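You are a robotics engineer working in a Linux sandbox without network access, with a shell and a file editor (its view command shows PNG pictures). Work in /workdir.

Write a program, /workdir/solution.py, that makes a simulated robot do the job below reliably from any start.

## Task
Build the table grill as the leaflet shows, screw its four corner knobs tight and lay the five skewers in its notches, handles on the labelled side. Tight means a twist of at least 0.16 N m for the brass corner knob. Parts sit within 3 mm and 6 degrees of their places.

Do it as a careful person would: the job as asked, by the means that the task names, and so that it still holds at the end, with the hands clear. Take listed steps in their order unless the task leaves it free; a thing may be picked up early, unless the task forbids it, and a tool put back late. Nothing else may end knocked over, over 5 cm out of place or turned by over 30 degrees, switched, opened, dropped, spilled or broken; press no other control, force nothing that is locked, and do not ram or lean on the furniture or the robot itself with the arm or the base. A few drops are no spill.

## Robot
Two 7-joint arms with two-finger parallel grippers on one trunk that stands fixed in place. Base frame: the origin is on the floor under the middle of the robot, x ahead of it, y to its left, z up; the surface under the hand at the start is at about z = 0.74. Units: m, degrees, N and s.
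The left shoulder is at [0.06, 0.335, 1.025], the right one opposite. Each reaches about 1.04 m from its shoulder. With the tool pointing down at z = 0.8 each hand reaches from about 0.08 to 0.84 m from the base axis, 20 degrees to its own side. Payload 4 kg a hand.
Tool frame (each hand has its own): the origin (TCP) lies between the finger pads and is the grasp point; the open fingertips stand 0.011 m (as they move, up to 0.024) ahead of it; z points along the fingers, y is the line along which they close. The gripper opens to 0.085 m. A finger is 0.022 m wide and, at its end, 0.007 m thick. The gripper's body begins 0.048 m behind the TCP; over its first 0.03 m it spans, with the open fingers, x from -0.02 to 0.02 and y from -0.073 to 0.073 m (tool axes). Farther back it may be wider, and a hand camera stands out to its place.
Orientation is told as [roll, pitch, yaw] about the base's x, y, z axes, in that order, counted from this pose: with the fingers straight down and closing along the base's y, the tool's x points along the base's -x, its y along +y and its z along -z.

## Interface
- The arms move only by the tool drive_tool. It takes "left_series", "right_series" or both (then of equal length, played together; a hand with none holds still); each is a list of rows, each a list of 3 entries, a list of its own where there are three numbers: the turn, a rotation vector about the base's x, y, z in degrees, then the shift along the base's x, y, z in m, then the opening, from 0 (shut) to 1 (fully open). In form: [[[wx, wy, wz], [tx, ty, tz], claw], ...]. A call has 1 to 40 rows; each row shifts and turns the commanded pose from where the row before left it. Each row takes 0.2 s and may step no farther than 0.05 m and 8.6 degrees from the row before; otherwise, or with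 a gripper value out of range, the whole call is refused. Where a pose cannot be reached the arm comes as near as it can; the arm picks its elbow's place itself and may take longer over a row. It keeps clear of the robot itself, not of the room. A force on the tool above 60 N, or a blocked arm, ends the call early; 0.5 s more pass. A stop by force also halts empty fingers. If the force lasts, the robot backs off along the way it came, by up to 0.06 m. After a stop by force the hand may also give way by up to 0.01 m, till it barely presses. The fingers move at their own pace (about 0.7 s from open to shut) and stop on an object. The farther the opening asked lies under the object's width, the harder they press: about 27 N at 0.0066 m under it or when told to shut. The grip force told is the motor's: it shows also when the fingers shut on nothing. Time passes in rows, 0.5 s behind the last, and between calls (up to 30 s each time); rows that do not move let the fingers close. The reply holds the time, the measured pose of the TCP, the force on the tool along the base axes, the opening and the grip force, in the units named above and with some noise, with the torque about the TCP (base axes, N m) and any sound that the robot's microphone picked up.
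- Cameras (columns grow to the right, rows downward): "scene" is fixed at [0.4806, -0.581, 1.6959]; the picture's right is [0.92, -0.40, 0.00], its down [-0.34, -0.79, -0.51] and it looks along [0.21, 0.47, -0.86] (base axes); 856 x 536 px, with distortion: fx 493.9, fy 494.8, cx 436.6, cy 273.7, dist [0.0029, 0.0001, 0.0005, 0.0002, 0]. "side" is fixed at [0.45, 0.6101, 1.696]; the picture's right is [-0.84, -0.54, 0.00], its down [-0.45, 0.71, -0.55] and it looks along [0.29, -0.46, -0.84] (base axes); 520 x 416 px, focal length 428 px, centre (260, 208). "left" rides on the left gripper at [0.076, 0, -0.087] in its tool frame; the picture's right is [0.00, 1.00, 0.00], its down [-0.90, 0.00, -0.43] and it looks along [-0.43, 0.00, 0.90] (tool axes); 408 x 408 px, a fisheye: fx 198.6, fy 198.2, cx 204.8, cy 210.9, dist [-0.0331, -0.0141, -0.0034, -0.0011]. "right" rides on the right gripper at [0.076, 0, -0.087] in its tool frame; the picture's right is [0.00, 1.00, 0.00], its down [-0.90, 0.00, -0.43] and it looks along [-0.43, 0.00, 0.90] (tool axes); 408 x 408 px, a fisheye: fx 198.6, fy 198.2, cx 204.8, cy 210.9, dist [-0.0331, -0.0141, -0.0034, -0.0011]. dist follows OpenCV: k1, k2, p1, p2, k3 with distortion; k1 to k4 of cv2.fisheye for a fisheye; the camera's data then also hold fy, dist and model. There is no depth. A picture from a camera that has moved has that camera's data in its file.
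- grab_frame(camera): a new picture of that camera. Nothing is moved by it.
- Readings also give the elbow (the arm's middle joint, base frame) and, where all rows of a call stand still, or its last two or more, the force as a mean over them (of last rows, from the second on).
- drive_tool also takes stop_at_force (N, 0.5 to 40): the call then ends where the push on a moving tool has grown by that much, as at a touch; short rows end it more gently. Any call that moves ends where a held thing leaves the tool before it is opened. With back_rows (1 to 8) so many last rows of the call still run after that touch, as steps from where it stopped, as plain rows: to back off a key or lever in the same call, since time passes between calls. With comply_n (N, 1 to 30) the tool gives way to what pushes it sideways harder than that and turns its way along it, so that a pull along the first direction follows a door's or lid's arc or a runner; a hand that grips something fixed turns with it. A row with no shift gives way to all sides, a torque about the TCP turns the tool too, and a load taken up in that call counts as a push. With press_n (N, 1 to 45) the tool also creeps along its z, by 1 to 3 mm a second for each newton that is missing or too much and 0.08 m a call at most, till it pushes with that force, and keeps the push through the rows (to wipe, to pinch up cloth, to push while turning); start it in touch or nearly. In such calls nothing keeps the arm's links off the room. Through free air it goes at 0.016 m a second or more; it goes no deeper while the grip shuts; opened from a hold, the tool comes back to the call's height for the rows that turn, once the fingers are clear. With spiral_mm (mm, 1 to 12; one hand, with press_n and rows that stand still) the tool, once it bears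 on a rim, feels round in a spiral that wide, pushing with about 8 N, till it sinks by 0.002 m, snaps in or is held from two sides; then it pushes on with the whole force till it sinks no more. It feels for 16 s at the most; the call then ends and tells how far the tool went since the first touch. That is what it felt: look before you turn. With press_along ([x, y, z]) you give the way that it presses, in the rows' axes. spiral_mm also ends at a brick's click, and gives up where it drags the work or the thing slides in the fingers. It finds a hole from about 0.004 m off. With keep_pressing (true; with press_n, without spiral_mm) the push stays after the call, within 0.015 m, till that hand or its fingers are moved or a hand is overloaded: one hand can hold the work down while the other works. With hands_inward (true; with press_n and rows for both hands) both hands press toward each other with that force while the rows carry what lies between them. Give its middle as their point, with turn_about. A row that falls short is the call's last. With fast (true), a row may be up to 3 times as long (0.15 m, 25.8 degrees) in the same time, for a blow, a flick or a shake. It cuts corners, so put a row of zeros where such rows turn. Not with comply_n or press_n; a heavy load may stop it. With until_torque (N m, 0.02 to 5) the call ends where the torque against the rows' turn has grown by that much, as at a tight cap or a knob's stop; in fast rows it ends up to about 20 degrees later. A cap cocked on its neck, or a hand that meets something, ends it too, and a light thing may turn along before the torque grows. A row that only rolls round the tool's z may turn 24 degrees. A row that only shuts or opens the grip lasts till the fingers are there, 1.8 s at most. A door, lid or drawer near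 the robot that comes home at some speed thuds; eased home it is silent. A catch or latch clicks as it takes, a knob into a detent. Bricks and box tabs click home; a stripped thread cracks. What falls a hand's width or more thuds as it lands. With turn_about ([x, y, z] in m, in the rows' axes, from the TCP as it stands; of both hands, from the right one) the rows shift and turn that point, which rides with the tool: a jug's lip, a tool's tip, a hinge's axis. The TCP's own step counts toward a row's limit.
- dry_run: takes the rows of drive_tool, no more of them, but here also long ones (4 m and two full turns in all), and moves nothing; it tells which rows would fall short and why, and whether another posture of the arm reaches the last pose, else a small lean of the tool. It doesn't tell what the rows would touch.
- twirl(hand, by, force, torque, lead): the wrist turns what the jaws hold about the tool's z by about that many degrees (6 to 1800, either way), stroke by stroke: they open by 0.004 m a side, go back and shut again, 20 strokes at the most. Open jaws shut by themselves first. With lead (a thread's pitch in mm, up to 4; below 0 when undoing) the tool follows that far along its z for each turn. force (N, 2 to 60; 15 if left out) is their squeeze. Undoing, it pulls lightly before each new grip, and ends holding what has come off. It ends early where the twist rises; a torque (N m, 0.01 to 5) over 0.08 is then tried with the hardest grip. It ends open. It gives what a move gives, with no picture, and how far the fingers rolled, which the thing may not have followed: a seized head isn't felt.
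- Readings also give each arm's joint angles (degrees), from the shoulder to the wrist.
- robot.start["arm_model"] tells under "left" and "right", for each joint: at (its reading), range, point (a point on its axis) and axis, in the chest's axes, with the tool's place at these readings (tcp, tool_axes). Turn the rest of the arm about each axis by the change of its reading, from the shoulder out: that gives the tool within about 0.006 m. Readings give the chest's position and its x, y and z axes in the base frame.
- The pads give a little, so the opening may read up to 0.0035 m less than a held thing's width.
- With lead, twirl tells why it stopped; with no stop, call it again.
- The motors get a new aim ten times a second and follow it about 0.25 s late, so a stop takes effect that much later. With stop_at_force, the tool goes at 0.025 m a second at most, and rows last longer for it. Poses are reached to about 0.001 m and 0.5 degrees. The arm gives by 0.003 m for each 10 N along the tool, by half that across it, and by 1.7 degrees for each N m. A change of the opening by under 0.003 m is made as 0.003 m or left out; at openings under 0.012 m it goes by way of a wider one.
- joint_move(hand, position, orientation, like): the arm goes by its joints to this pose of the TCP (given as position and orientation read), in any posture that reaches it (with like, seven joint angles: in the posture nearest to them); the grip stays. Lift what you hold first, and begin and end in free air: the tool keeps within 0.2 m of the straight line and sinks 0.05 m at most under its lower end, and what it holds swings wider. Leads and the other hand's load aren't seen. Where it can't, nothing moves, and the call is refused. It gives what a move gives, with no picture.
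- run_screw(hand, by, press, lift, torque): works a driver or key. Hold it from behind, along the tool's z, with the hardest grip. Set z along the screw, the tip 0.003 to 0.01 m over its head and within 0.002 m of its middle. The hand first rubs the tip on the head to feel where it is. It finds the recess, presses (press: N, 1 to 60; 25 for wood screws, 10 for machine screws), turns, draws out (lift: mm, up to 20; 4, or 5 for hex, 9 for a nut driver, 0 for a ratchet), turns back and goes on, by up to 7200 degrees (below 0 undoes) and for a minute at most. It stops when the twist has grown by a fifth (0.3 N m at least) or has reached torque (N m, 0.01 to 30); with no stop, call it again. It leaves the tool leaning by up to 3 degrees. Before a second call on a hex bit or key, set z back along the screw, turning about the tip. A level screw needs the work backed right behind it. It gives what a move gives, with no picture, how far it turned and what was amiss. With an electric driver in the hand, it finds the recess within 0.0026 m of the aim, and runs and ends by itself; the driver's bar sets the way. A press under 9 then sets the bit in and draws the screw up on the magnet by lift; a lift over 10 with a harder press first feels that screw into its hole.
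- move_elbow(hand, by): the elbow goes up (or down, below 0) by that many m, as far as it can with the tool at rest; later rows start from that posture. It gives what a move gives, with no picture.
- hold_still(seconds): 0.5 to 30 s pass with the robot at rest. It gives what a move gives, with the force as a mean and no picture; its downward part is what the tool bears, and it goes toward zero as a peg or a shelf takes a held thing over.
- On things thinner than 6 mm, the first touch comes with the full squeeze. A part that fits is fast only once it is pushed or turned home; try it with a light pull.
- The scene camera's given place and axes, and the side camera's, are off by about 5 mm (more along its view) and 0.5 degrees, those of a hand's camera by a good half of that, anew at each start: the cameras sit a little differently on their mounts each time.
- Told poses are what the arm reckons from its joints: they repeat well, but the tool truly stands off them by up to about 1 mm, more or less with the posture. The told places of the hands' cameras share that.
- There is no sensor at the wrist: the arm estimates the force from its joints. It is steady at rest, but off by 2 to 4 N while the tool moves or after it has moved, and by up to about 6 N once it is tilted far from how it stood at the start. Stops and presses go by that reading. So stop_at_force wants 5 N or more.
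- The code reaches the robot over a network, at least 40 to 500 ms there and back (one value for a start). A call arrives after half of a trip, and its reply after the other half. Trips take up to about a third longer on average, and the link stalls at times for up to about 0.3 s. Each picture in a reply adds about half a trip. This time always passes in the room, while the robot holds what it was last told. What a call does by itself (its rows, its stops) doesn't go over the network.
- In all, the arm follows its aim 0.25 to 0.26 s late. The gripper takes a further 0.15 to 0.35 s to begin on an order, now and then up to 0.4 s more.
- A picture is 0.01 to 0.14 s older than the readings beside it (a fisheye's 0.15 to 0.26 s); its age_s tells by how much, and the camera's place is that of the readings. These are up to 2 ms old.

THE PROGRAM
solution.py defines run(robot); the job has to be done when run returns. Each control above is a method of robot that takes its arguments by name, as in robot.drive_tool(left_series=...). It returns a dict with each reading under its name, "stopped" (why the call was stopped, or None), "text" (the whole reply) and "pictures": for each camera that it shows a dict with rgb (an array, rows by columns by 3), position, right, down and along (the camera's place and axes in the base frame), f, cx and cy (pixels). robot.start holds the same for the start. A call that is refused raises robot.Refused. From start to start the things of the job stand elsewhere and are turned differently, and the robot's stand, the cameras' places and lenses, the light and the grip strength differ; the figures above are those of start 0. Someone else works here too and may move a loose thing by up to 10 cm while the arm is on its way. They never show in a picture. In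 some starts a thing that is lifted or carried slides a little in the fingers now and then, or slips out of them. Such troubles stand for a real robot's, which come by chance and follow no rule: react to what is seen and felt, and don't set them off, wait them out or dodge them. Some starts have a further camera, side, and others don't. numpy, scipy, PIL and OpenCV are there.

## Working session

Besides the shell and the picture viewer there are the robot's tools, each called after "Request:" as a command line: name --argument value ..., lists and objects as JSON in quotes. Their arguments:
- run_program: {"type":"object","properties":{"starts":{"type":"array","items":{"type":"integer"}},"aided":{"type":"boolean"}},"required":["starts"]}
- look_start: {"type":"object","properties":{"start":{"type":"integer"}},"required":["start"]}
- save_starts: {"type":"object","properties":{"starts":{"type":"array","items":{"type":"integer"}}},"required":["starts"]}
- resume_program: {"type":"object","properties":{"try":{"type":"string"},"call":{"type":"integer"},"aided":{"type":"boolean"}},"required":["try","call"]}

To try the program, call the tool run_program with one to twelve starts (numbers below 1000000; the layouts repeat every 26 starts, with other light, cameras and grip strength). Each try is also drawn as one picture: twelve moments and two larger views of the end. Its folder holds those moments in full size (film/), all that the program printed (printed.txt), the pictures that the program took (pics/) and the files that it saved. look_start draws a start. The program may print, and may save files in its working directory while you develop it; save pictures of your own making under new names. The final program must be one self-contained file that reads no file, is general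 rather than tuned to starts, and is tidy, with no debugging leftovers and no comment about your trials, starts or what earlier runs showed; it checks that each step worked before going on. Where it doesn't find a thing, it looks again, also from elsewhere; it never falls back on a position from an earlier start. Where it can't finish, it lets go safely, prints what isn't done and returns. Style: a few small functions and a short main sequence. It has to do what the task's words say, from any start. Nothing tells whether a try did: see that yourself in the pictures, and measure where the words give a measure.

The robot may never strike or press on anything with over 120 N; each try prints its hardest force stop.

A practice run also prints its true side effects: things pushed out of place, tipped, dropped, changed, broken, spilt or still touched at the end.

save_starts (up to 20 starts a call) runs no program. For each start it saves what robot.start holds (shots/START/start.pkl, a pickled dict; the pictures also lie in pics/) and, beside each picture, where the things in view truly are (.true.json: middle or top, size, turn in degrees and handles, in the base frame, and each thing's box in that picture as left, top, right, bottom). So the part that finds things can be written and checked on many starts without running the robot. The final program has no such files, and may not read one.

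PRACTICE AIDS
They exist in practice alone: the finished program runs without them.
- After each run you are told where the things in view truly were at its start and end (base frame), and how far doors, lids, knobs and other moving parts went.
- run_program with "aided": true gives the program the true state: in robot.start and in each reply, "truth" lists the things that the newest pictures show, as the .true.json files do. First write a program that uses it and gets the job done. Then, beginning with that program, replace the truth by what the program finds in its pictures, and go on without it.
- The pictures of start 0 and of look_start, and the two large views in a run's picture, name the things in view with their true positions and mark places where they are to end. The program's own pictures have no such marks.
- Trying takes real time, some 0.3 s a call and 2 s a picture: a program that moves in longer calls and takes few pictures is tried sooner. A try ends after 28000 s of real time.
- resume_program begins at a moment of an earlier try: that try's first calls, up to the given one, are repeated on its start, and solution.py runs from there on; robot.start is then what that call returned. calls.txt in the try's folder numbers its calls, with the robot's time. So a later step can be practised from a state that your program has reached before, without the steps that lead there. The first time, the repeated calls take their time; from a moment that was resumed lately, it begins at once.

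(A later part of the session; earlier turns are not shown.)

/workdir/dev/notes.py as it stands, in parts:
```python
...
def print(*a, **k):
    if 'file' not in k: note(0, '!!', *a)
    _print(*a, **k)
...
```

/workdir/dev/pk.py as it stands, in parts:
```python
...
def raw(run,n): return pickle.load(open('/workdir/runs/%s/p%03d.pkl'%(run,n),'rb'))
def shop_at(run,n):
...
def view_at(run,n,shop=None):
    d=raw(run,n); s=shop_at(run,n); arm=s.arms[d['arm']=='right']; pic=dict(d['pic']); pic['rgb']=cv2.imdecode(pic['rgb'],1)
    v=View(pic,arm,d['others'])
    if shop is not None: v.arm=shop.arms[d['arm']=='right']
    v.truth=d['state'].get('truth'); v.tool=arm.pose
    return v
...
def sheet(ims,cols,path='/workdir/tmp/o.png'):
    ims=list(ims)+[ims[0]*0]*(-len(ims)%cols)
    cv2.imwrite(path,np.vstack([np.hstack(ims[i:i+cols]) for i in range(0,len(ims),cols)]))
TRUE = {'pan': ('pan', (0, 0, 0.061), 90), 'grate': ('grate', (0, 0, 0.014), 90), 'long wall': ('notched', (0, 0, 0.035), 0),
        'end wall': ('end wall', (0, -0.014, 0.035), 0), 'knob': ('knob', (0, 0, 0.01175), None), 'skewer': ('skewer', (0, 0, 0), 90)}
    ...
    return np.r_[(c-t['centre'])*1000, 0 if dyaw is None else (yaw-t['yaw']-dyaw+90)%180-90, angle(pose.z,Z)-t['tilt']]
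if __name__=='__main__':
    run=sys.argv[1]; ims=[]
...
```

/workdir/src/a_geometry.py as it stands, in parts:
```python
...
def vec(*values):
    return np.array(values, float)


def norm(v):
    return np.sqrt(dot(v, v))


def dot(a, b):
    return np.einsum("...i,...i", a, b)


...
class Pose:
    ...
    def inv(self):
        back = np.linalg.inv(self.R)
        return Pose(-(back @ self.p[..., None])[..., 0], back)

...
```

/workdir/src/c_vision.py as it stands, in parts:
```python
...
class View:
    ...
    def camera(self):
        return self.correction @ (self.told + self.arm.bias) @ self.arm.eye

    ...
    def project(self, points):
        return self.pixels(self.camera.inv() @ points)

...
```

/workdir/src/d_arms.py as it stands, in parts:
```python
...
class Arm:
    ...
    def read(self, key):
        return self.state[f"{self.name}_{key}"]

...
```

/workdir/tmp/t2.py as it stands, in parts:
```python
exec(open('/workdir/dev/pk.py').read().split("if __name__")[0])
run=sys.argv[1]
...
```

```bash
cd /workdir && for s in 0 4; do echo == $s; python3 dev/lg.py 023_start$s | cut -c1-150; done
```

```text
== 0
68 p20 plan knob left 2.0 True [ 540. -206. 751.] lean 16 slant 0 
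124 p23 STAGED DROP knob [ 584. -134. 925.]
125 p23 !! While fitting knob 1: the knob has slipped from the hand.
138 p26 plan knob left 1.3 True [ 541. -207. 752.] lean 16 slant 0 
173 p29 STAGED DROP knob [631. -59. 917.]
174 p29 !! While fitting knob 1: the knob has slipped from the hand.
220 p42 plan knob left 1.8 True [ 542. -334. 752.] lean 24 slant 0 
261 p45 STAGED DROP knob [ 529. -317. 935.]
262 p45 !! While fitting knob 1: the knob has slipped from the hand.
275 p48 plan knob left 1.9 True [ 534. -316. 751.] lean 24 slant 0 
311 p51 STAGED DROP knob [ 572. -238. 926.]
313 p51 !! While fitting knob 1: the knob has slipped from the hand.
325 p54 plan knob right 3.8 True [ 495. -350. 756.] lean 40 slant 0 
336 p56 refined 0.73 0.80 knob [ 492. -353. 752.] err [-2.1 -2.6 -1.1] yaw 0.0 tilt 90.0/133.0
336 p56 plan knob right 4.8 True [ 492. -353. 752.] lean 40 slant 0 
343 p57 refined 0.62 0.51 knob [ 492. -353. 752.] err [-1.7 -2.8 -0.9] yaw 0.0 tilt 90.0/133.0
358 p57 STAGED DROP knob [ 523. -219. 937.]
360 p57 !! While fitting knob 1: the knob has slipped from the hand.
367 p60 plan knob right 8.8 False [ 490. -364. 752.] lean 40 slant 0 [ 505. -227. 740.]
383 p62 refined 0.62 0.67 knob [ 482. -373. 750.] err [-1.2 2.8 -1.8] yaw 0.0 tilt 90.0/0.0
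383 p62 plan knob right 6.8 True [ 482. -373. 750.] lean 40 slant 0 
390 p63 refined 0.68 0.72 knob [ 482. -373. 750.] err [-0.7 2.7 -1.9] yaw 0.0 tilt 90.0/0.0
416 p65 slid [ 1.4 0. -1.7 -0. 0. -0. ] 0.58
420 p67 slid [ 0.2 0. -0.2 -0. 0. -0. ] 0.62
426 p67 knob height 0.0057515268704291245
437 p67 knob height -0.004048473129570795
446 p70 gone knob -0.28 -0.23 [759. 170. 864.]
446 p70 !! While fitting knob 1: the knob is not where it was.
490 p83 plan knob right 10.2 False [ 878. -114. 750.] lean 24 slant 0 [ 503. -225. 740.]
538 p88 slid [ 1.5 0. -2.5 -0. -0. -0. ] 0.65
538 p88 held knob [770. 164. 890.] err [-1.1 -0.9 -2.6] yaw 0.0 tilt 0.2/0.0
542 p90 slid [ 0.5 0. -0.8 -0. -0. -0. ] 0.61
542 p90 held knob [770. 165. 892.] err [-1. -1.9 -2.5] yaw 0.0 tilt 0.3/0.0
548 p90 knob height 0.0019073881828349792
== 4
82 p20 plan knob right 2.4 True [ 737. -129. 753.] lean 32 slant 0 
144 p23 STAGED DROP knob [748. -47. 920.]
146 p23 !! While fitting knob 1: the knob has slipped from the hand.
157 p26 plan knob left 2.3 True [ 537. -257. 750.] lean 16 slant 0 
196 p29 STAGED DROP knob [ 620. -104. 918.]
198 p29 !! While fitting knob 1: the knob has slipped from the hand.
212 p32 plan knob right 2.8 True [ 738. -129. 751.] lean 32 slant 0 
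236 p35 !! While fitting knob 1: the knob lies otherwise than it seemed.
236 p35 plan knob right 2.6 True [ 738. -129. 752.] lean 32 slant 0 
266 p38 !! While fitting knob 1: the fingers met something on the way to the knob.
268 p38 plan knob right 3.3 True [ 879. -290. 750.] lean 32 slant 0 
298 p41 STAGED DROP knob [ 868. -289. 934.]
299 p41 !! While fitting knob 1: the knob has slipped from the hand.
311 p44 plan knob right 2.2 True [ 738. -130. 754.] lean 32 slant 0 
340 p47 !! While fitting knob 1: the fingers met something on the way to the knob.
342 p47 plan knob right 3.2 True [ 649. -406. 750.] lean 32 slant 0 
371 p50 gap 0.024 short [-0.8 0.3 1.7 0. 0.1 0.1]
376 p50 STAGED DROP knob [ 668. -318. 925.]
378 p50 !! While fitting knob 1: the knob has slipped from the hand.
514 p83 plan knob right 3.5 True [ 738. -130. 753.] lean 32 slant 0 
535 p86 refined 0.57 0.50 knob [ 736. -127. 749.] err [-1.8 1.2 -2.5] yaw 0.0 tilt 90.0/0.0
561 p86 plan knob left 2.3 True [ 505. -164. 751.] lean 24 slant 0 
574 p88 plan knob right 5.0 True [ 504. -168. 751.] lean 40 slant 0 
603 p89 STAGED DROP knob [558. -98. 923.]
605 p89 !! While fitting knob 1: the knob has slipped from the hand.
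635 p96 elbow left [0.191, 0.643, 1.2731]
656 p101 elbow right [0.1861, -0.641, 1.279]
749 p122 plan knob right 15.3 False [ 582. -162. 752.] lean 150 slant 0 [ 535. -461. 752.]
769 p124 plan knob left 15.2 False [ 580. -165. 752.] lean 76 slant 0 [598. 511. 752.]
782 p125 gone knob 0.67 0.50 [ 580. -165. 752.]
782 p125 !! While fitting knob 1: the knob is not where it was.
947 p158 !! The grill is built, its knobs are tight and the skewers lie in it.
```

```bash
cd /workdir && for s in 8 9 5; do echo == $s; python3 dev/lg.py 023_start$s | cut -c1-140; done
```

```text
== 8
63 p15 elbow left [0.4429, 0.4051, 1.181]
74 p18 elbow left [0.146, -0.0421, 1.2029]
80 p20 plan long wall right 7.0 True [670. 246. 778.] lean 55 slant 0 
128 p22 elbow right [0.0898, 0.0771, 1.1279]
146 p23 STAGED DROP long wall [641. 212. 970.]
147 p23 !! While fitting long wall 1: the long wall has slipped from the hand.
162 p26 plan long wall left 7.3 True [670. 297. 777.] lean 44 slant 0 
196 p29 STAGED DROP long wall [615. 228. 997.]
198 p29 !! While fitting long wall 1: the long wall has slipped from the hand.
207 p32 plan long wall left 45.3 False [625. 234. 767.] lean 90 slant 0 [514. 274. 741.]
335 p41 !! While fitting long wall 1: the long wall has slipped from the hand.
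346 p43 elbow left [0.0892, 0.7443, 1.0929]
441 p64 elbow left [0.404, 0.1851, 1.219]
472 p74 plan end wall left 2.7 False [553. 115. 777.] lean 15 slant 0 [828. 528. 741.]
523 p77 !! While fitting long wall 1: there is no way to move the long wall.
580 p90 elbow right [0.3912, -0.5232, 1.1978]
604 p95 elbow right [0.2631, -0.002, 1.1949]
665 p110 found long wall [660. 203. 726.] err [ -1.8 -2.3 -26.4] yaw 0.4 tilt 59.5/108.0
665 p110 !! While fitting long wall 1: there is no way to move the long wall.
   x2
710 p120 elbow left [0.1901, 0.641, 1.2769]
786 p137 elbow left [0.336, 0.1349, 1.275]
813 p146 !! While fitting long wall 1: there is no way to move the long wall.
960 p179 !! The grill is built, its knobs are tight and the skewers lie in it.
== 9
167 p32 plan end wall right 0.5 True [553. -46. 778.] lean 15 slant 0 
203 p35 STAGED DROP end wall [581. -54. 946.]
205 p35 !! While fitting end wall 1: the end wall has slipped from the hand.
258 p48 plan end wall left 3.5 True [553. 114. 777.] lean 30 slant 0 
282 p50 elbow left [0.363, 0.5499, 1.2181]
286 p51 refined 0.64 0.93 end wall [541. 117. 778.] err [-0.2 2.3 0.3] yaw -0.0 tilt 2.5/1.0
303 p51 STAGED DROP end wall [680. -58. 892.]
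305 p51 !! While fitting end wall 1: the end wall has slipped from the hand.
309 p51 elbow left [0.2809, 0.2639, 1.3772]
323 p54 plan end wall right 5.2 False [670. -44. 794.] lean 15 slant 0 [ 840. -482. 741.]
387 p59 gone end wall 0.04 -0.11 [554. 114. 778.]
387 p59 !! While fitting end wall 1: the end wall is not where it was.
445 p73 elbow right [0.4451, -0.4711, 1.1211]
538 p92 plan end wall left 1.2 True [699. 561. 764.] lean 30 slant 26 
578 p95 STAGED DROP end wall [702. 555. 948.]
580 p95 !! While fitting end wall 1: the end wall has slipped from the hand.
590 p98 found end wall [656. 556. 748.] err [-2.2 1.5 -7. ] yaw 0.3 tilt 103.8/90.0
590 p98 found end wall [656. 556. 737.] err [ -1.6 1.9 -18.2] yaw 0.3 tilt 58.5/90.0
590 p98 plan grate left 2.9 False [548. 469. 743.] lean 10 slant 0 [664. 397. 740.]
650 p101 !! While fitting end wall 1: there is no way to move the end wall.
661 p104 plan end wall left 9.1 False [658. 553. 741.] lean 90 slant 0 [548. 595. 741.]
680 p107 refined 1.01 1.26 end wall [660. 551. 737.] err [ 1.5 -3.5 -18.2] yaw 0.3 tilt 58.7/90.0
680 p107 !! While fitting end wall 1: the end wall lies otherwise than it seemed.
680 p107 !! While fitting end wall 1: there is no way to move the end wall.
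693 p110 found end wall [656. 555. 747.] err [-1.7 1.3 -7.9] yaw 0.3 tilt 105.4/90.0
693 p110 !! While fitting end wall 1: there is no way to move the end wall.
704 p113 plan end wall left 9.6 False [657. 553. 741.] lean 90 slant 0 [550. 595. 741.]
779 p121 slid [ 6.1 -0.5 -9.8 -1.7 -0.3 -1.1] 1.12
783 p121 !! While fitting end wall 1: the end wall has slipped from the hand.
798 p124 plan end wall right 14.2 False [ 717. -168. 761.] lean 90 slant 0 [514. 170. 741.]
854 p127 !! The grill is built, its knobs are tight and the skewers lie in it.
== 5
83 p20 plan grate left 0.7 True [647. 429. 745.] lean 10 slant 0 
143 p23 STAGED DROP grate [655. 340. 928.]
145 p23 !! While fitting grate 1: the grate has slipped from the hand.
154 p26 plan grate left 0.7 True [646. 430. 745.] lean 10 slant 0 
188 p29 STAGED DROP grate [659. 253. 928.]
190 p29 !! While fitting grate 1: the grate has slipped from the hand.
199 p32 plan grate left 1.8 True [837. 452. 743.] lean 20 slant 0 
240 p36 slid [ 0.7 -0.2 -1.1 0.1 0.1 0.4] 0.75
259 p38 misfit grate 0.73
259 p38 plan grate left 0.8 True [652. 363. 754.] lean 10 slant 0 
296 p42 slid [ 0.2 0.6 -0.1 0.1 0.2 0.1] 0.68
316 p44 plan skewer right 2.5 True [ 605. -178. 760.] lean 24 slant 0 
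350 p47 STAGED DROP skewer [599. -48. 913.]
352 p47 !! While fitting skewer 1: the skewer has slipped from the hand.
362 p50 plan skewer right 2.7 True [ 605. -222. 760.] lean 24 slant 0 
394 p53 STAGED DROP skewer [595. -6. 906.]
396 p53 !! While fitting skewer 1: the skewer has slipped from the hand.
405 p56 plan skewer right 4.1 True [ 605. -265. 761.] lean 24 slant 0 
436 p59 STAGED DROP skewer [ 605. -222. 926.]
438 p59 !! While fitting skewer 1: the skewer has slipped from the hand.
448 p62 plan skewer right 4.0 True [ 609. -268. 760.] lean 24 slant 0 
513 p72 gone skewer 0.11 0.03 [589. 123. 842.]
513 p72 !! While fitting skewer 1: the skewer is not where it was.
601 p90 elbow right [0.2371, 0.0369, 1.132]
672 p105 plan skewer right 7.4 True [ 552. -432. 748.] lean 18 slant 7 
689 p107 refined 0.92 0.96 skewer [ 644. -426. 745.] err [-2.6 0.3 0.3] yaw -0.2 tilt 1.4/2.0
689 p107 plan skewer right 7.8 True [ 550. -432. 748.] lean 18 slant 7 
694 p108 refined 1.01 1.26 skewer [ 644. -426. 745.] err [-2.8 0.3 0.1] yaw -0.3 tilt 1.5/2.0
726 p112 held skewer [684. 123. 862.] err [-2.5 -0.4 0.6] yaw -0.2 tilt 0.4/2.0
745 p115 gone skewer 0.16 0.11 [589. 123. 843.]
745 p115 !! While fitting skewer 1: the skewer is not where it was.
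796 p128 plan skewer left 3.8 True [589. 123. 799.] lean 12 slant 0 
814 p130 refined 0.63 0.62 skewer [684. 123. 793.] err [ 0.2 -0. 11.4] yaw -0.0 tilt 3.4/0.0
814 p130 plan skewer left 4.0 True [589. 123. 799.] lean 12 slant 0 
819 p131 refined 0.81 1.28 skewer [684. 123. 793.] err [ 0.1 -0.1 11.4] yaw 0.1 tilt 3.4/0.0
874 p138 gone skewer 0.16 0.18 [589. 122. 843.]
874 p138 !! While fitting skewer 1: the skewer is not where it was.
879 p138 !! The grill is built, its knobs are tight and the skewers lie in it.
```

```bash
cd /workdir; for d in runs/0{1,2}*; do [ -f $d/log.txt ] || continue; n=$(grep -c "gap " $d/log.txt); s=$(grep "slipped\|left the tool" $d/log.txt | cut -c1-90 | tr '\n' ';'); echo "$(basename $d) picks=$n $s"; done | grep -v 023_ | cut -c1-260
```

```text
018_start0 picks=5 
018_start4 picks=9 
019_start1 picks=14 
019_start11 picks=6 
019_start18 picks=13 
019_start19 picks=12 
019_start2 picks=0 
019_start7 picks=2 
020_start0 picks=14 
020_start1 picks=20 
020_start11 picks=3 
020_start18 picks=13 
020_start4 picks=2 
020_start7 picks=15 
021_start1 picks=9 
021_start14 picks=14 
021_start18 picks=4 
021_start2 picks=16 
021_start24 picks=2 
021_start7 picks=5 
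022_start1 picks=11  423 c104 p81 !! While fitting long wall 2: the long wall has slipped from the hand.; 984 c165 p139 !! While fitting knob 2: the knob has slipped from the hand.;
022_start13 picks=17 
022_start15 picks=21 2266 c255 p186 !! While fitting skewer 1: the skewer has slipped from the hand.;2368 c272 p204 !! While fitting skewer 2: the skewer has slipped from the hand.;2577 c307 p242 !! While fitting skewer 5: the skewer has slipped from the hand.
022_start20 picks=11 1235 c170 p103 !! While fitting knob 3: the knob has slipped from the hand.;
022_start24 picks=10 
022_start6 picks=12 1263 c192 p122 !! While fitting knob 2: the knob has slipped from the hand.;1336 c209 p138 !! While fitting knob 2: the knob has slipped from the hand.;1388 c222 p144 !! While fitting knob 2: the knob has slipped from the hand.;1451 c236 p1
```

```bash
cd /workdir && for d in runs/0{19,20,21,22}*; do grep -H "!! " $d/log.txt | grep -v "stopped short\|no way\|The grill\|Not done" | cut -c6-130; done | uniq -f4 | head -70; for d in runs/0{18,19,20,21,22,23}*; do grep -H "slid" $d/log.txt | grep -v slide | awk -F'[][]' '{split($2,a," "); if (a[3]>3.5||a[3]<-3.5) print $1,$2,$3}' | cut -c6-100 | uniq -w 18 -c ; done | head -30
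```

```text
019_start1/log.txt: 185 c 24 p30 !! 185 s: the grate is not in the hand
019_start1/log.txt: 582 c 49 p101 !! 582 s: the knob is not where it was
019_start1/log.txt: 834 c 60 p133 !! 834 s: the knob is not where it was
019_start1/log.txt: 872 c 62 p139 !! 872 s: no clear way for the left arm
019_start11/log.txt: 669 c 46 p96 !! 669 s: the end wall did not go in
019_start18/log.txt: 816 c 56 p116 !! 816 s: the knob is not where it was
019_start18/log.txt: 925 c 61 p135 !! 925 s: the knob is not where it was
019_start18/log.txt: 942 c 62 p140 !! 942 s: the knob is not where it was
019_start18/log.txt:1010 c 66 p156 !! 1010 s: the fingers missed the knob
019_start18/log.txt:1065 c 68 p164 !! 1065 s: the knob is not where it was
019_start18/log.txt:1135 c 72 p180 !! 1135 s: the fingers met something on the way to the knob
019_start18/log.txt:1155 c 74 p183 !! 1155 s: the fingers met something on the way to the knob
019_start18/log.txt:1176 c 75 p186 !! 1176 s: the fingers met something on the way to the knob
019_start18/log.txt:1194 c 76 p189 !! 1194 s: the fingers met something on the way to the knob
019_start18/log.txt:1214 c 78 p192 !! 1214 s: the fingers met something on the way to the knob
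019_start19/log.txt: 533 c 49 p89 !! 533 s: the end wall did not go in
019_start19/log.txt: 673 c 59 p113 !! 673 s: the knob is not where it was
020_start11/log.txt: 147 c 27 p23 !! 147 s: no clear way for the left arm
020_start7/log.txt: 563 c 54 p102 !! 563 s: the skewer is not where it was
020_start7/log.txt:1029 c 87 p195 !! 1029 s: the skewer is not where it was
021_start1/log.txt: 928 c 71 p107 !! 928 s: the knob is not in the hand
021_start1/log.txt: 952 c 73 p113 !! 952 s: the fingers missed the knob
021_start1/log.txt: 964 c 75 p116 !! 964 s: the knob is not where it was
021_start1/log.txt: 979 c 78 p122 !! 979 s: the knob is not where it was
021_start1/log.txt:1071 c 86 p150 !! 1071 s: the knob is not where it was
021_start1/log.txt:1169 c 94 p178 !! 1169 s: the knob is not where it was
021_start1/log.txt:1185 c 96 p184 !! 1185 s: the knob is not where it was
021_start1/log.txt:1276 c103 p212 !! 1276 s: the knob is not where it was
021_start1/log.txt:1293 c106 p218 !! 1293 s: the knob is not where it was
021_start1/log.txt:1389 c113 p246 !! 1389 s: the knob is not where it was
021_start14/log.txt: 105 c 31 p23 !! 105 s: the grate is not where it was
021_start14/log.txt: 420 c 57 p72 !! 420 s: the long wall is not where it was
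021_start14/log.txt:1554 c107 p167 !! 1554 s: the knob is not where it was
021_start14/log.txt:2105 c129 p242 !! 2105 s: the knob is not where it was
021_start14/log.txt:2120 c130 p247 !! 2120 s: the knob is not where it was
021_start14/log.txt:2137 c132 p252 !! 2137 s: the knob is not where it was
021_start14/log.txt:2293 c143 p292 !! 2293 s: the knob is not where it was
021_start14/log.txt:2309 c145 p297 !! 2309 s: the knob is not where it was
021_start14/log.txt:2470 c154 p337 !! 2470 s: the knob is not where it was
021_start18/log.txt: 373 c 53 p58 !! 373 s: the long wall is not where it was
021_start2/log.txt: 130 c 37 p23 !! 130 s: the fingers missed the grate
021_start2/log.txt: 190 c 41 p31 !! 190 s: the grate is not where it was
021_start2/log.txt: 425 c 61 p66 !! 425 s: the long wall is not where it was
022_start1/log.txt: 409 c102 p79 !! While fitting long wall 2: the long wall did not go in.
022_start1/log.txt: 423 c104 p81 !! While fitting long wall 2: the long wall has slipped from the hand.
022_start1/log.txt: 984 c165 p139 !! While fitting knob 2: the knob has slipped from the hand.
022_start1/log.txt:1181 c218 p164 !! While tightening knob 2: the knob is not where it was.
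022_start15/log.txt: 802 c128 p114 !! While fitting end wall 1: the end wall did not go in.
022_start15/log.txt:2266 c255 p186 !! While fitting skewer 1: the skewer has slipped from the hand.
022_start15/log.txt:2368 c272 p204 !! While fitting skewer 2: the skewer has slipped from the hand.
022_start15/log.txt:2577 c307 p242 !! While fitting skewer 5: the skewer has slipped from the hand.
022_start15/log.txt:2599 c312 p247 !! While fitting skewer 5: the skewer is not where it was.
022_start20/log.txt:1235 c170 p103 !! While fitting knob 3: the knob has slipped from the hand.
022_start20/log.txt:1591 c216 p126 !! While fitting knob 4: the knob is not where it was.
022_start6/log.txt: 454 c106 p73 !! While fitting end wall 1: the end wall is not where it was.
022_start6/log.txt: 559 c125 p95 !! While fitting knob 1: the knob is not where it was.
022_start6/log.txt:1184 c172 p116 !! While tightening knob 2: the knob is not where it was.
022_start6/log.txt:1263 c192 p122 !! While fitting knob 2: the knob has slipped from the hand.
      6 018_start0/log.txt: 215 c 32 p34   slid   0.7 -1.6 -8.2 -4.8  2.1 -0.1  0.52
      5 018_start4/log.txt: 162 c 26 p25   slid   0.9 -1.  -9.4  2.5  0.7  0.1  0.32
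      1 019_start1/log.txt: 283 c 29 p44   slid   2.2  0.5 -5.1 -0.6  2.7  0.   0.57
      1 019_start11/log.txt: 606 c 42 p82   slid   3.  -0.2 -8.2 -0.5 -2.3 -0.4  0.80
      3 019_start19/log.txt: 202 c 28 p31   slid   2.3 -0.3 -6.4  0.1 -0.2 -0.1  0.48
      1 021_start1/log.txt: 218 c 37 p43   slid   1.3 -0.3 -3.8  0.1  0.2  0.   0.41 0.73
      2 021_start14/log.txt: 229 c 41 p39   slid  -2.6 -0.6 -5.4 -0.1  0.6 -0.1  0.44 0.67
      1 021_start7/log.txt: 144 c 34 p24   slid   2.8  0.2 -5.5  0.3 -0.5  0.1  0.22 0.72
      5 022_start1/log.txt: 254 c 79 p39   slid   1.1  0.  -4.7 -0.3  3.7  0.1  1.19
      2 022_start15/log.txt: 395 c 96 p52   slid   2.7  0.2 -7.9  0.5  2.3 -0.2  1.23
      1 023_start10/log.txt: 175 c109 p27   slid  -2.4  0.   5.3 -0.  -0.  -0.   0.87
      1 023_start9/log.txt: 779 c209 p121   slid   6.1 -0.5 -9.8 -1.7 -0.3 -1.1  1.12
```

```bash
cd /workdir && grep -v "travel\|merits\|shut in" runs/022_start1/log.txt | awk '$1>=935 && $1<=1010' | cut -c1-150; echo; grep -v "travel\|merits\|shut in" runs/022_start20/log.txt | awk '$1>=1195 && $1<=1275' | cut -c1-150; echo;  grep -v "travel\|merits\|shut in" runs/022_start1/log.txt | awk '$1>=305 && $1<=440' | cut -c1-130; head -5 runs/022_start1/calls.txt | cut -c1-200
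```

```text
 943 c151 p136   twirl the twist at the wrist rose to the torque asked for 1.0 [(0.862, -156.0, 0)]
 947 c151 p136 turned 2182
 948 c152 p136 plan knob right 1.5 True [ 581. -166.  749.] lean 16 slant 0 
 960 c157 p138   refined 0.91 0.89 knob [ 581. -166.  751.] err [ 0.1 -0.1 -1.2] yaw 0.0 tilt 0.0/0.0
 960 c158 p138 plan knob right 1.2 True [ 581. -166.  751.] lean 16 slant 0 
 967 c165 p139   refined 0.99 1.15 knob [ 581. -166.  751.] err [-0.1 -0.3 -0.9] yaw 0.0 tilt 0.0/0.0
 981 c165 p139   gap 0.0233 short [ 0.3 -0.4  0.3  0.5 -0.2  0. ]
 984 c165 p139 !! While fitting knob 2: the knob has slipped from the hand.
 992 c167 p142     knob 0.40 0.07 0.02 -0.11 -0.18 -0.25

1195 c157 p100 plan knob left 1.1 True [615. 150. 752.] lean 10 slant 0 
1205 c163 p102   refined 0.87 0.82 knob [615. 150. 752.] err [-0.8  0.  -0.4] yaw 0.0 tilt 0.0/0.0
1205 c163 p102 plan knob left 1.1 True [615. 150. 752.] lean 10 slant 0 
1218 c170 p103   refined 0.82 0.76 knob [615. 150. 752.] err [-0.5  0.1 -0.4] yaw 0.0 tilt 0.0/0.0
1231 c170 p103   gap 0.024 short [ 1.2 -1.1  0.7 -0.3 -0.1  0.2]
1235 c170 p103 !! While fitting knob 3: the knob has slipped from the hand.
1244 c173 p106     knob 0.62 -0.08 -0.26 -1.51 -29.55
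1244 c179 p106   found knob [600. 153. 751.] err [ 0.4 -0.7 -0.6] yaw 0.0 tilt 90.0/90.0
1244 c180 p106 plan knob right 0.9 True [ 542. -485.  752.] lean 16 slant 0 
1261 c186 p108   refined 0.83 0.78 knob [ 543. -486.  752.] err [ 0.6 -0.4 -0.1] yaw 0.0 tilt 0.0/0.0
1261 c186 p108 plan knob right 0.9 True [ 543. -486.  752.] lean 16 slant 0 
1270 c192 p109   refined 0.94 1.22 knob [ 543. -486.  752.] err [ 0.6 -0.   0. ] yaw 0.0 tilt 0.0/0.0

 309 c 87 p50   refined 0.98 1.10 long wall [670. 246. 779.] err [ 0.2 -0.6  0.5] yaw 0.0 tilt 0.1/0.0
 309 c 87 p50 plan long wall left 0.4 True [670. 246. 779.] lean 11 slant 0 
 315 c 89 p51   refined 0.98 1.03 long wall [670. 246. 779.] err [ 0.2 -0.7  0.6] yaw -0.0 tilt 0.1/0.0
 321 c 89 p51   gap 0.0019 short [-0.   0.4  0.5  0.1 -0.1  0. ]
 334 c 89 p53     pan 0.64 pan [705. -16. 801.] err [-0.3 -0.5 -0. ] yaw 0.1 tilt 0.0/0.0
 334 c 90 p53   slid [  1.9  -0.1 -23.   -0.1   5.5   1.3] 1.21
 334 c 90 p53   held long wall [640. -13. 889.] err [-0.2  0.2  0.8] yaw -0.1 tilt 5.5/6.0
 334 c 90 p53   line up 0.097 [ -6.1   0.  -23.   -0.1   5.5   0.8]
 338 c 90 p55     pan 0.67 pan [705. -16. 801.] err [-0.4 -0.6 -0. ] yaw 0.1 tilt 0.0/0.0
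 338 c 91 p55   slid [-0.4 -0.3 -0.5 -0.3  0.9  1.6] 1.21
 338 c 91 p55   held long wall [640. -15. 911.] err [ 0.1 -0.4  0.5] yaw -0.6 tilt 0.6/1.0
 338 c 91 p55   line up 0.097 [-0.6  0.6 -0.5  0.   0.6  0.3]
 346 c 91 p57     pan 0.65 pan [704. -16. 801.] err [-0.6 -0.6 -0. ] yaw 0.1 tilt 0.0/0.0
 346 c 92 p57   slid [-0.2  0.2 -0.1 -0.5  0.7  1.7] 1.13
 346 c 92 p57   held long wall [640. -15. 889.] err [ 0.1 -0.2 -0.3] yaw 0.2 tilt 0.7/1.0
 346 c 92 p57   line up 0.075 [-1.   0.7 -1.3 -0.   0.7  0.1]
 350 c 92 p59     pan 0.65 pan [704. -16. 801.] err [-0.6 -0.5 -0. ] yaw 0.1 tilt 0.0/0.0
 350 c 93 p59   slid [-0.1  0.  -0.1 -0.5  0.6  1.7] 1.12
 350 c 93 p59   held long wall [640. -15. 889.] err [ 0.  -0.4 -0.6] yaw 0.2 tilt 0.9/1.0
 350 c 93 p59   line up 0.075 [-0.8  0.6 -0.6 -0.1  0.9  0. ]
 355 c 93 p61     pan 0.66 pan [705. -16. 801.] err [-0.4 -0.6 -0. ] yaw 0.1 tilt 0.0/0.0
 355 c 94 p61   slid [-0.5  0.4 -0.1 -0.3  1.3  2.3] 1.17
 355 c 94 p61   held long wall [639. -15. 890.] err [ 0.2 -0.7 -0.2] yaw -0.4 tilt 1.8/2.0
 355 c 94 p61   line up 0.075 [-2.  -0.7 -0.2 -0.6  1.7  0.6]
 364 c 94 p63     pan 0.64 pan [705. -16. 801.] err [-0.3 -0.5 -0. ] yaw 0.1 tilt 0.0/0.0
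 364 c 95 p63   slid [-0.6  0.6 -0.2 -0.3  1.   2. ] 1.13
 364 c 95 p63   held long wall [639. -15. 882.] err [ 0.  -0.1 -0.2] yaw 0.2 tilt 0.9/1.0
 364 c 95 p63   feet [64.8 68.8] [-1.1 -0.7  0.8 -0.   0.9  0.1] [-0.3, 0.1, -2.6]
 369 c 95 p65     pan 0.64 pan [705. -16. 801.] err [-0.5 -0.6 -0. ] yaw 0.2 tilt 0.0/0.0
 369 c 96 p65   slid [-0.4  0.7 -0.  -0.4  0.7  2.2] 1.14
 369 c 96 p65   held long wall [640. -16. 889.] err [ 0.1 -0.5  0.1] yaw -0.7 tilt 1.0/1.0
 369 c 96 p65   line up 0.075 [-0.9  0.4 -0.9 -0.2  1.   0.1]
 373 c 96 p67     pan 0.65 pan [704. -16. 801.] err [-0.6 -0.6 -0. ] yaw 0.2 tilt 0.0/0.0
 373 c 97 p67   slid [ 0.4  0.1 -0.4 -0.7  0.4  1.9] 1.12
 373 c 97 p67   held long wall [640. -15. 889.] err [-0.1 -0.7  0.2] yaw -0.3 tilt 0.5/1.0
 373 c 97 p67   line up 0.075 [-1.3  0.8 -0.8  0.4  0.3 -0.5]
 377 c 97 p69     pan 0.65 pan [704. -16. 801.] err [-0.7 -0.6 -0. ] yaw 0.2 tilt 0.0/0.0
 377 c 97 p69   slid [-0.4  0.4  0.1 -0.3  0.5  2.1] 1.15
 377 c 97 p69   held long wall [640. -16. 890.] err [ 0.4 -0.5  0. ] yaw 0.2 tilt 0.4/1.0
 377 c 97 p69   line up 0.075 [-0.4  1.   0.  -0.2  0.4  0. ]
 387 c 98 p71     pan 0.62 pan [705. -16. 801.] err [-0.3 -0.5 -0. ] yaw 0.0 tilt 0.0/0.0
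 387 c 98 p71   slid [-0.3  0.1  0.1 -0.8  1.4  1.4] 1.09
 387 c 98 p71   held long wall [639. -14. 882.] err [-0.  -0.4  0.6] yaw -0.4 tilt 1.7/2.0
 387 c 98 p71   feet [63.3 69.9] [-2.1 -0.4  0.6  0.7  1.5 -0.4] [1.3, 1.7, -3.1]
 391 c 99 p73     pan 0.64 pan [705. -16. 801.] err [-0.4 -0.5 -0. ] yaw 0.1 tilt 0.0/0.0
 391 c 99 p73   slid [-0.3 -0.1 -0.4 -0.7  0.9  1.5] 1.08
 391 c 99 p73   held long wall [640. -15. 890.] err [-0.4 -0.6  0.2] yaw 0.0 tilt 1.1/1.0
 391 c 99 p73   line up 0.075 [-1.7  0.1  0.2  0.1  1.1 -0.1]
 395 c100 p75     pan 0.65 pan [704. -16. 801.] err [-0.6 -0.6 -0. ] yaw 0.1 tilt 0.0/0.0
 395 c101 p75   slid [-0.5  0.2 -0.2 -0.8  0.3  1.6] 1.07
 395 c101 p75   held long wall [641. -16. 890.] err [-0.2  0.4  0.1] yaw -0.6 tilt 0.3/1.0
 395 c101 p75   line up 0.075 [-0.3  1.3  0.1 -0.2  0.2  0.3]
 400 c101 p77     pan 0.66 pan [705. -16. 801.] err [-0.3 -0.5 -0. ] yaw 0.1 tilt 0.0/0.0
 400 c101 p77   slid [ 0.4  0.4  0.1 -0.9  0.3  1.6] 1.11
 400 c101 p77   held long wall [639. -15. 890.] err [-0.1 -0.2 -0. ] yaw 0.1 tilt 0.2/0.0
 400 c101 p77   line up 0.075 [-0.5 -0.8 -0.  -0.1  0.1 -0. ]
 409 c102 p79     pan 0.64 pan [704. -16. 801.] err [-0.6 -0.5 -0. ] yaw 0.1 tilt 0.0/0.0
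 409 c102 p79   slid [-0.7  0.1 -0.4 -0.8  1.7  1.4] 1.11
 409 c102 p79   held long wall [639. -15. 882.] err [ 0.4  0.1 -0.5] yaw -0.3 tilt 1.5/2.0
 409 c102 p79   feet [63.5 69.6] [-1.6 -0.3  0.5 -0.3  1.4 -0.4] [0.7, 1.4, -4.3]
 409 c102 p79 !! While fitting long wall 2: the long wall did not go in.
 418 c103 p81     pan 0.66 pan [704. -15. 801.] err [-0.6 -0.4 -0. ] yaw 0.1 tilt 0.0/0.0
 418 c104 p81   slid [-0.7 -0.2 -0.1 -0.7  0.9  1.7] 1.21
 418 c104 p81   held long wall [639. -17. 912.] err [ 0.1 -0.7  0.7] yaw 0.2 tilt 0.5/1.0
 418 c104 p81   line up 0.097 [ 0.9 -0.5 -0.3 -0.3  0.5  0. ]
 423 c104 p81 !! While fitting long wall 2: the long wall has slipped from the hand.
 437 c105 p84     long wall 0.99
 437 c107 p84   found long wall [639. -14. 815.] err [0.3 0.2 0. ] yaw -0.1 tilt 0.3/0.0
 437 c107 p84 plan long wall right 0.2 True [639. -14. 815.] lean 11 slant 0 
1 5.2 s drive_tool
2 11.2 s drive_tool
3 11.3 s grab_frame
4 13.3 s drive_tool
5 13.4 s grab_frame
```

```bash
cd /workdir && cat > tmp/zoom.py <<'E'
"""zoom.py RUN kind n... : crops round the held/nearest thing of a kind, with truth (green) and belief (red)"""
exec(open('/workdir/dev/pk.py').read().split("if __name__")[0])
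def crop(v,centre,items,half=40,scale=5):
    u=v.project(centre); x0,y0=int(u[0])-half,int(u[1])-half
    im=cv2.copyMakeBorder(np.ascontiguousarray(v.rgb[:,:,::-1]),200,200,200,200,0)[y0+200:y0+200+2*half,x0+200:x0+200+2*half]
    im=cv2.resize(im,None,fx=scale,fy=scale,interpolation=cv2.INTER_CUBIC)
    for pts,c in items:
        for q in v.project(pts): cv2.circle(im,tuple(((q-(x0,y0)+0.5)*scale-0.5).round().astype(int).tolist()),1,c,-1)
    return im
def outline_pts(kind,pose,v):
    points, a, b = np.moveaxis(kind.edges, 1, 0); eye = pose.inv() @ v.camera.p
    fa, fb = dot(eye - points, a) > 0, dot(eye - points, b) > 0
    keep=(fa != fb) | (fa & (dot(a, b) < 0.7))
    return pose@points[keep]
if __name__=='__main__':
    run=sys.argv[1]; ims=[]
    for n in map(int,sys.argv[2:]):
        v=view_at(run,n); s=shop_at(run,n); t=[t for t in s.things if t.held][0]
        key=TRUE[t.kind.name][0]; tr=[x for x in v.truth if key in x['name']]; items=[]
        pose=t.pose
        if tr:
            tr=min(tr,key=lambda x:norm(x['centre']-t.middle)); pose=t.pose+(tr['centre']-t.pose@vec(*TRUE[t.kind.name][1]))
        ims.append(crop(v,pose@t.kind.spot,[(outline_pts(t.kind,pose,v),(0,255,0))] if not os.environ.get('N') else [],int(os.environ.get('H',40)),int(os.environ.get('Z',4))))
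        cv2.putText(ims[-1],str(n),(5,20),0,0.7,(255,255,255),2)
    sheet(ims,min(len(ims),4))
E
python3 tmp/zoom.py 023_start10 26 27 28 29 30 31 37 38; grep -v "travel\|merits\|shut in" runs/023_start10/log.txt | awk '$1>=100' | cut -c1-150
```

```text
 130 c101 p22   refined 0.96 0.97 knob [ 571. -247.  751.] err [ 0.5 -0.8 -1.4] yaw 0.0 tilt 0.0/0.0
 130 c101 p22 plan knob left 2.3 True [ 571. -247.  751.] lean 24 slant 0 
 139 c106 p23   refined 1.00 1.10 knob [ 570. -247.  751.] err [ 0.4 -0.7 -1.2] yaw 0.0 tilt 0.0/0.0
 152 c106 p23   gap 0.0231 short [ 0.1 -0.4  0.2  0.2 -0.2  0.1]
 169 c107 p25     pan 0.58 pan [755. -66. 801.] err [ 0.4 -0.8 -0. ] yaw -0.3 tilt 0.0/0.0
 169 c108 p25   slid [-0.8  0.   1.9 -0.   0.  -0. ] 0.81
 169 c108 p25   held knob [821.  65. 896.] err [ 0.5 -0.4  1.6] yaw 0.0 tilt 0.2/0.0
 169 c108 p25   line up 0.025 [-0.6  0.4  2.4 -0.  -0.2  0.2]
 175 c108 p27     pan 0.58 pan [755. -66. 801.] err [ 0.4 -0.8  0. ] yaw -0.3 tilt 0.0/0.0
 175 c109 p27   slid [-2.4  0.   5.3 -0.  -0.  -0. ] 0.87
 175 c109 p27   held knob [821.  64. 899.] err [ 0.3 -1.   8.1] yaw 0.0 tilt 0.2/0.0
 175 c109 p27   line up 0.025 [ 0.3  0.2  5.9 -0.  -0.2  0.2]
 182 c109 p29     pan 0.57 pan [755. -66. 801.] err [ 0.3 -0.6 -0. ] yaw -0.2 tilt 0.0/0.0
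 182 c110 p29   slid [-0.6  0.   1.4 -0.   0.  -0. ] 0.86
 182 c110 p29   held knob [821.  63. 894.] err [ 0.1 -0.7  9.5] yaw 0.0 tilt 0.1/0.0
 182 c110 p29   line up 0.025 [ 0.6 -0.8  1.2 -0.  -0.1  0.1]
 190 c110 p29   knob height 0.009092910053275949
 196 c110 p29   knob height 0.008492910053276015
 202 c110 p31     pan 0.57 pan [755. -65. 801.] err [ 0.8 -0.4 -0. ] yaw 0.1 tilt 0.0/0.0
 202 c111 p31   slid [ 1.   0.  -2.4 -0.  -0.  -0. ] 0.82
 202 c111 p31   held knob [821.  65. 890.] err [ 0.7 -0.4  6.2] yaw 0.0 tilt 0.2/2.0
 202 c111 p31   line up 0.025 [ 1.   0.2 -3.  -0.2  0.1 -0.5]
 208 c111 p33     pan 0.56 pan [755. -65. 801.] err [ 0.6 -0.4 -0. ] yaw 0.1 tilt 0.0/0.0
 208 c112 p33   slid [-0.6 -0.   1.3  0.   0.  -0. ] 0.81
 208 c112 p33   held knob [819.  64. 894.] err [ 0.5 -0.6  8. ] yaw 0.0 tilt 0.4/1.0
 208 c112 p33   line up 0.025 [ 0.3 -0.3  0.7 -0.2 -0.3 -0.1]
 216 c112 p33   knob height 0.0077815717621601
 222 c112 p33   knob height 0.007381571762160144
 223 c112 p33 !! While fitting knob 1: the knob did not go in.
 235 c114 p33 plan knob right 4.1 True [ 788. -230.  749.] lean 32 slant 0 
 249 c118 p35   refined 0.96 0.98 knob [ 787. -229.  752.] err [-0.1  0.2 -0. ] yaw 0.0 tilt 0.0/0.0
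 249 c118 p35 plan knob right 2.5 True [ 787. -229.  752.] lean 32 slant 0 
 257 c122 p36   refined 0.94 1.01 knob [ 787. -229.  752.] err [ 0.1 -0.4 -0.1] yaw 0.0 tilt 0.0/0.0
 270 c122 p36   gap 0.0234 short [ 0.2  0.2  0.9 -0.3  0.2  0.1]
 285 c123 p38     pan 0.64 pan [754. -65. 801.] err [ 0.1 -0.6 -0. ] yaw -0.7 tilt 0.0/0.0
 285 c123 p38   slid [-0.1  0.   0.1 -0.   0.  -0. ] 0.88
 285 c123 p38   held knob [819.  65. 894.] err [ 1.1 -0.7  1.6] yaw 0.0 tilt 0.1/0.0
 285 c123 p38   line up 0.025 [ 0.5 -0.8  0.4 -0.1  0.1 -0.1]
 294 c123 p38   knob height 0.001512549981700917
 305 c124 p41     pan 0.61 pan [754. -65. 801.] err [ 0.  -0.7 -0. ] yaw -0.6 tilt 0.0/0.0Traceback (most recent call last):
  File "/workdir/tmp/zoom.py", line 18, in <module>
    v=view_at(run,n); s=shop_at(run,n); t=[t for t in s.things if t.held][0]
                                          ~~~~~~~~~~~~~~~~~~~~~~~~~~~~~~~^^^
IndexError: list index out of range
```

View /workdir/tmp/o.png

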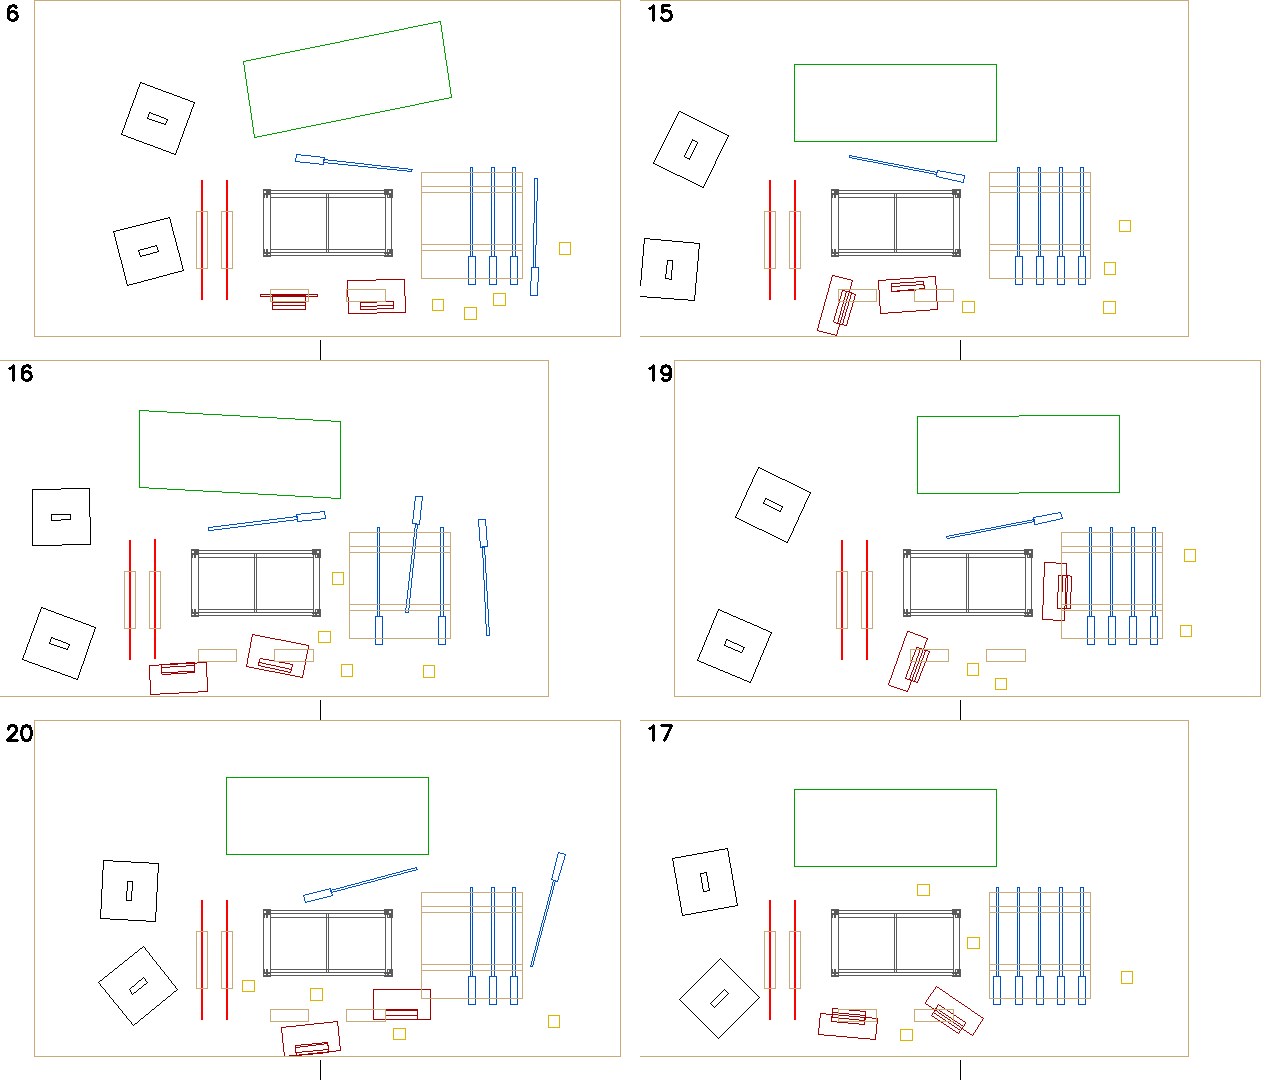

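```bash
cd /workdir && python3 tmp/zoom.py 023_start10 24 25 26 27 28 29 37 38
```

```text
Traceback (most recent call last):
  File "/workdir/tmp/zoom.py", line 18, in <module>
    v=view_at(run,n); s=shop_at(run,n); t=[t for t in s.things if t.held][0]
                                          ~~~~~~~~~~~~~~~~~~~~~~~~~~~~~~~^^^
IndexError: list index out of range
```

```bash
cd /workdir && python3 - <<'E'
exec(open('/workdir/dev/pk.py').read().split("if __name__")[0])
for n in range(22,42):
    d=raw('023_start10',n); print(n,d['arm'],'%.0f'%d['state']['time'],[(t[0]) for t in d['things'] if t[4]], end=' | ')
E
sed -i 's/t=\[t for t in s.things if t.held\]\[0\]/t=min([t for t in s.things if t.kind.name==os.environ.get("K","knob")],key=lambda t:min(norm(t.middle-a.pose.p) for a in s.arms)-t.middle[2])/' tmp/zoom.py; python3 tmp/zoom.py 023_start10 24 25 26 27 28 29 37 38
```

```text
22 left 130 [] | 23 left 139 [] | 24 left 169 ['knob'] | 25 right 169 [] | 26 left 175 ['knob'] | 27 right 175 [] | 28 left 182 ['knob'] | 29 right 182 [] | 30 left 202 ['knob'] | 31 right 202 [] | 32 left 208 ['knob'] | 33 right 208 [] | 34 right 243 [] | 35 right 249 [] | 36 right 257 [] | 37 right 285 ['knob'] | 38 left 285 [] | 39 left 296 [] | 40 right 302 [] | 41 right 305 [] | 
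```

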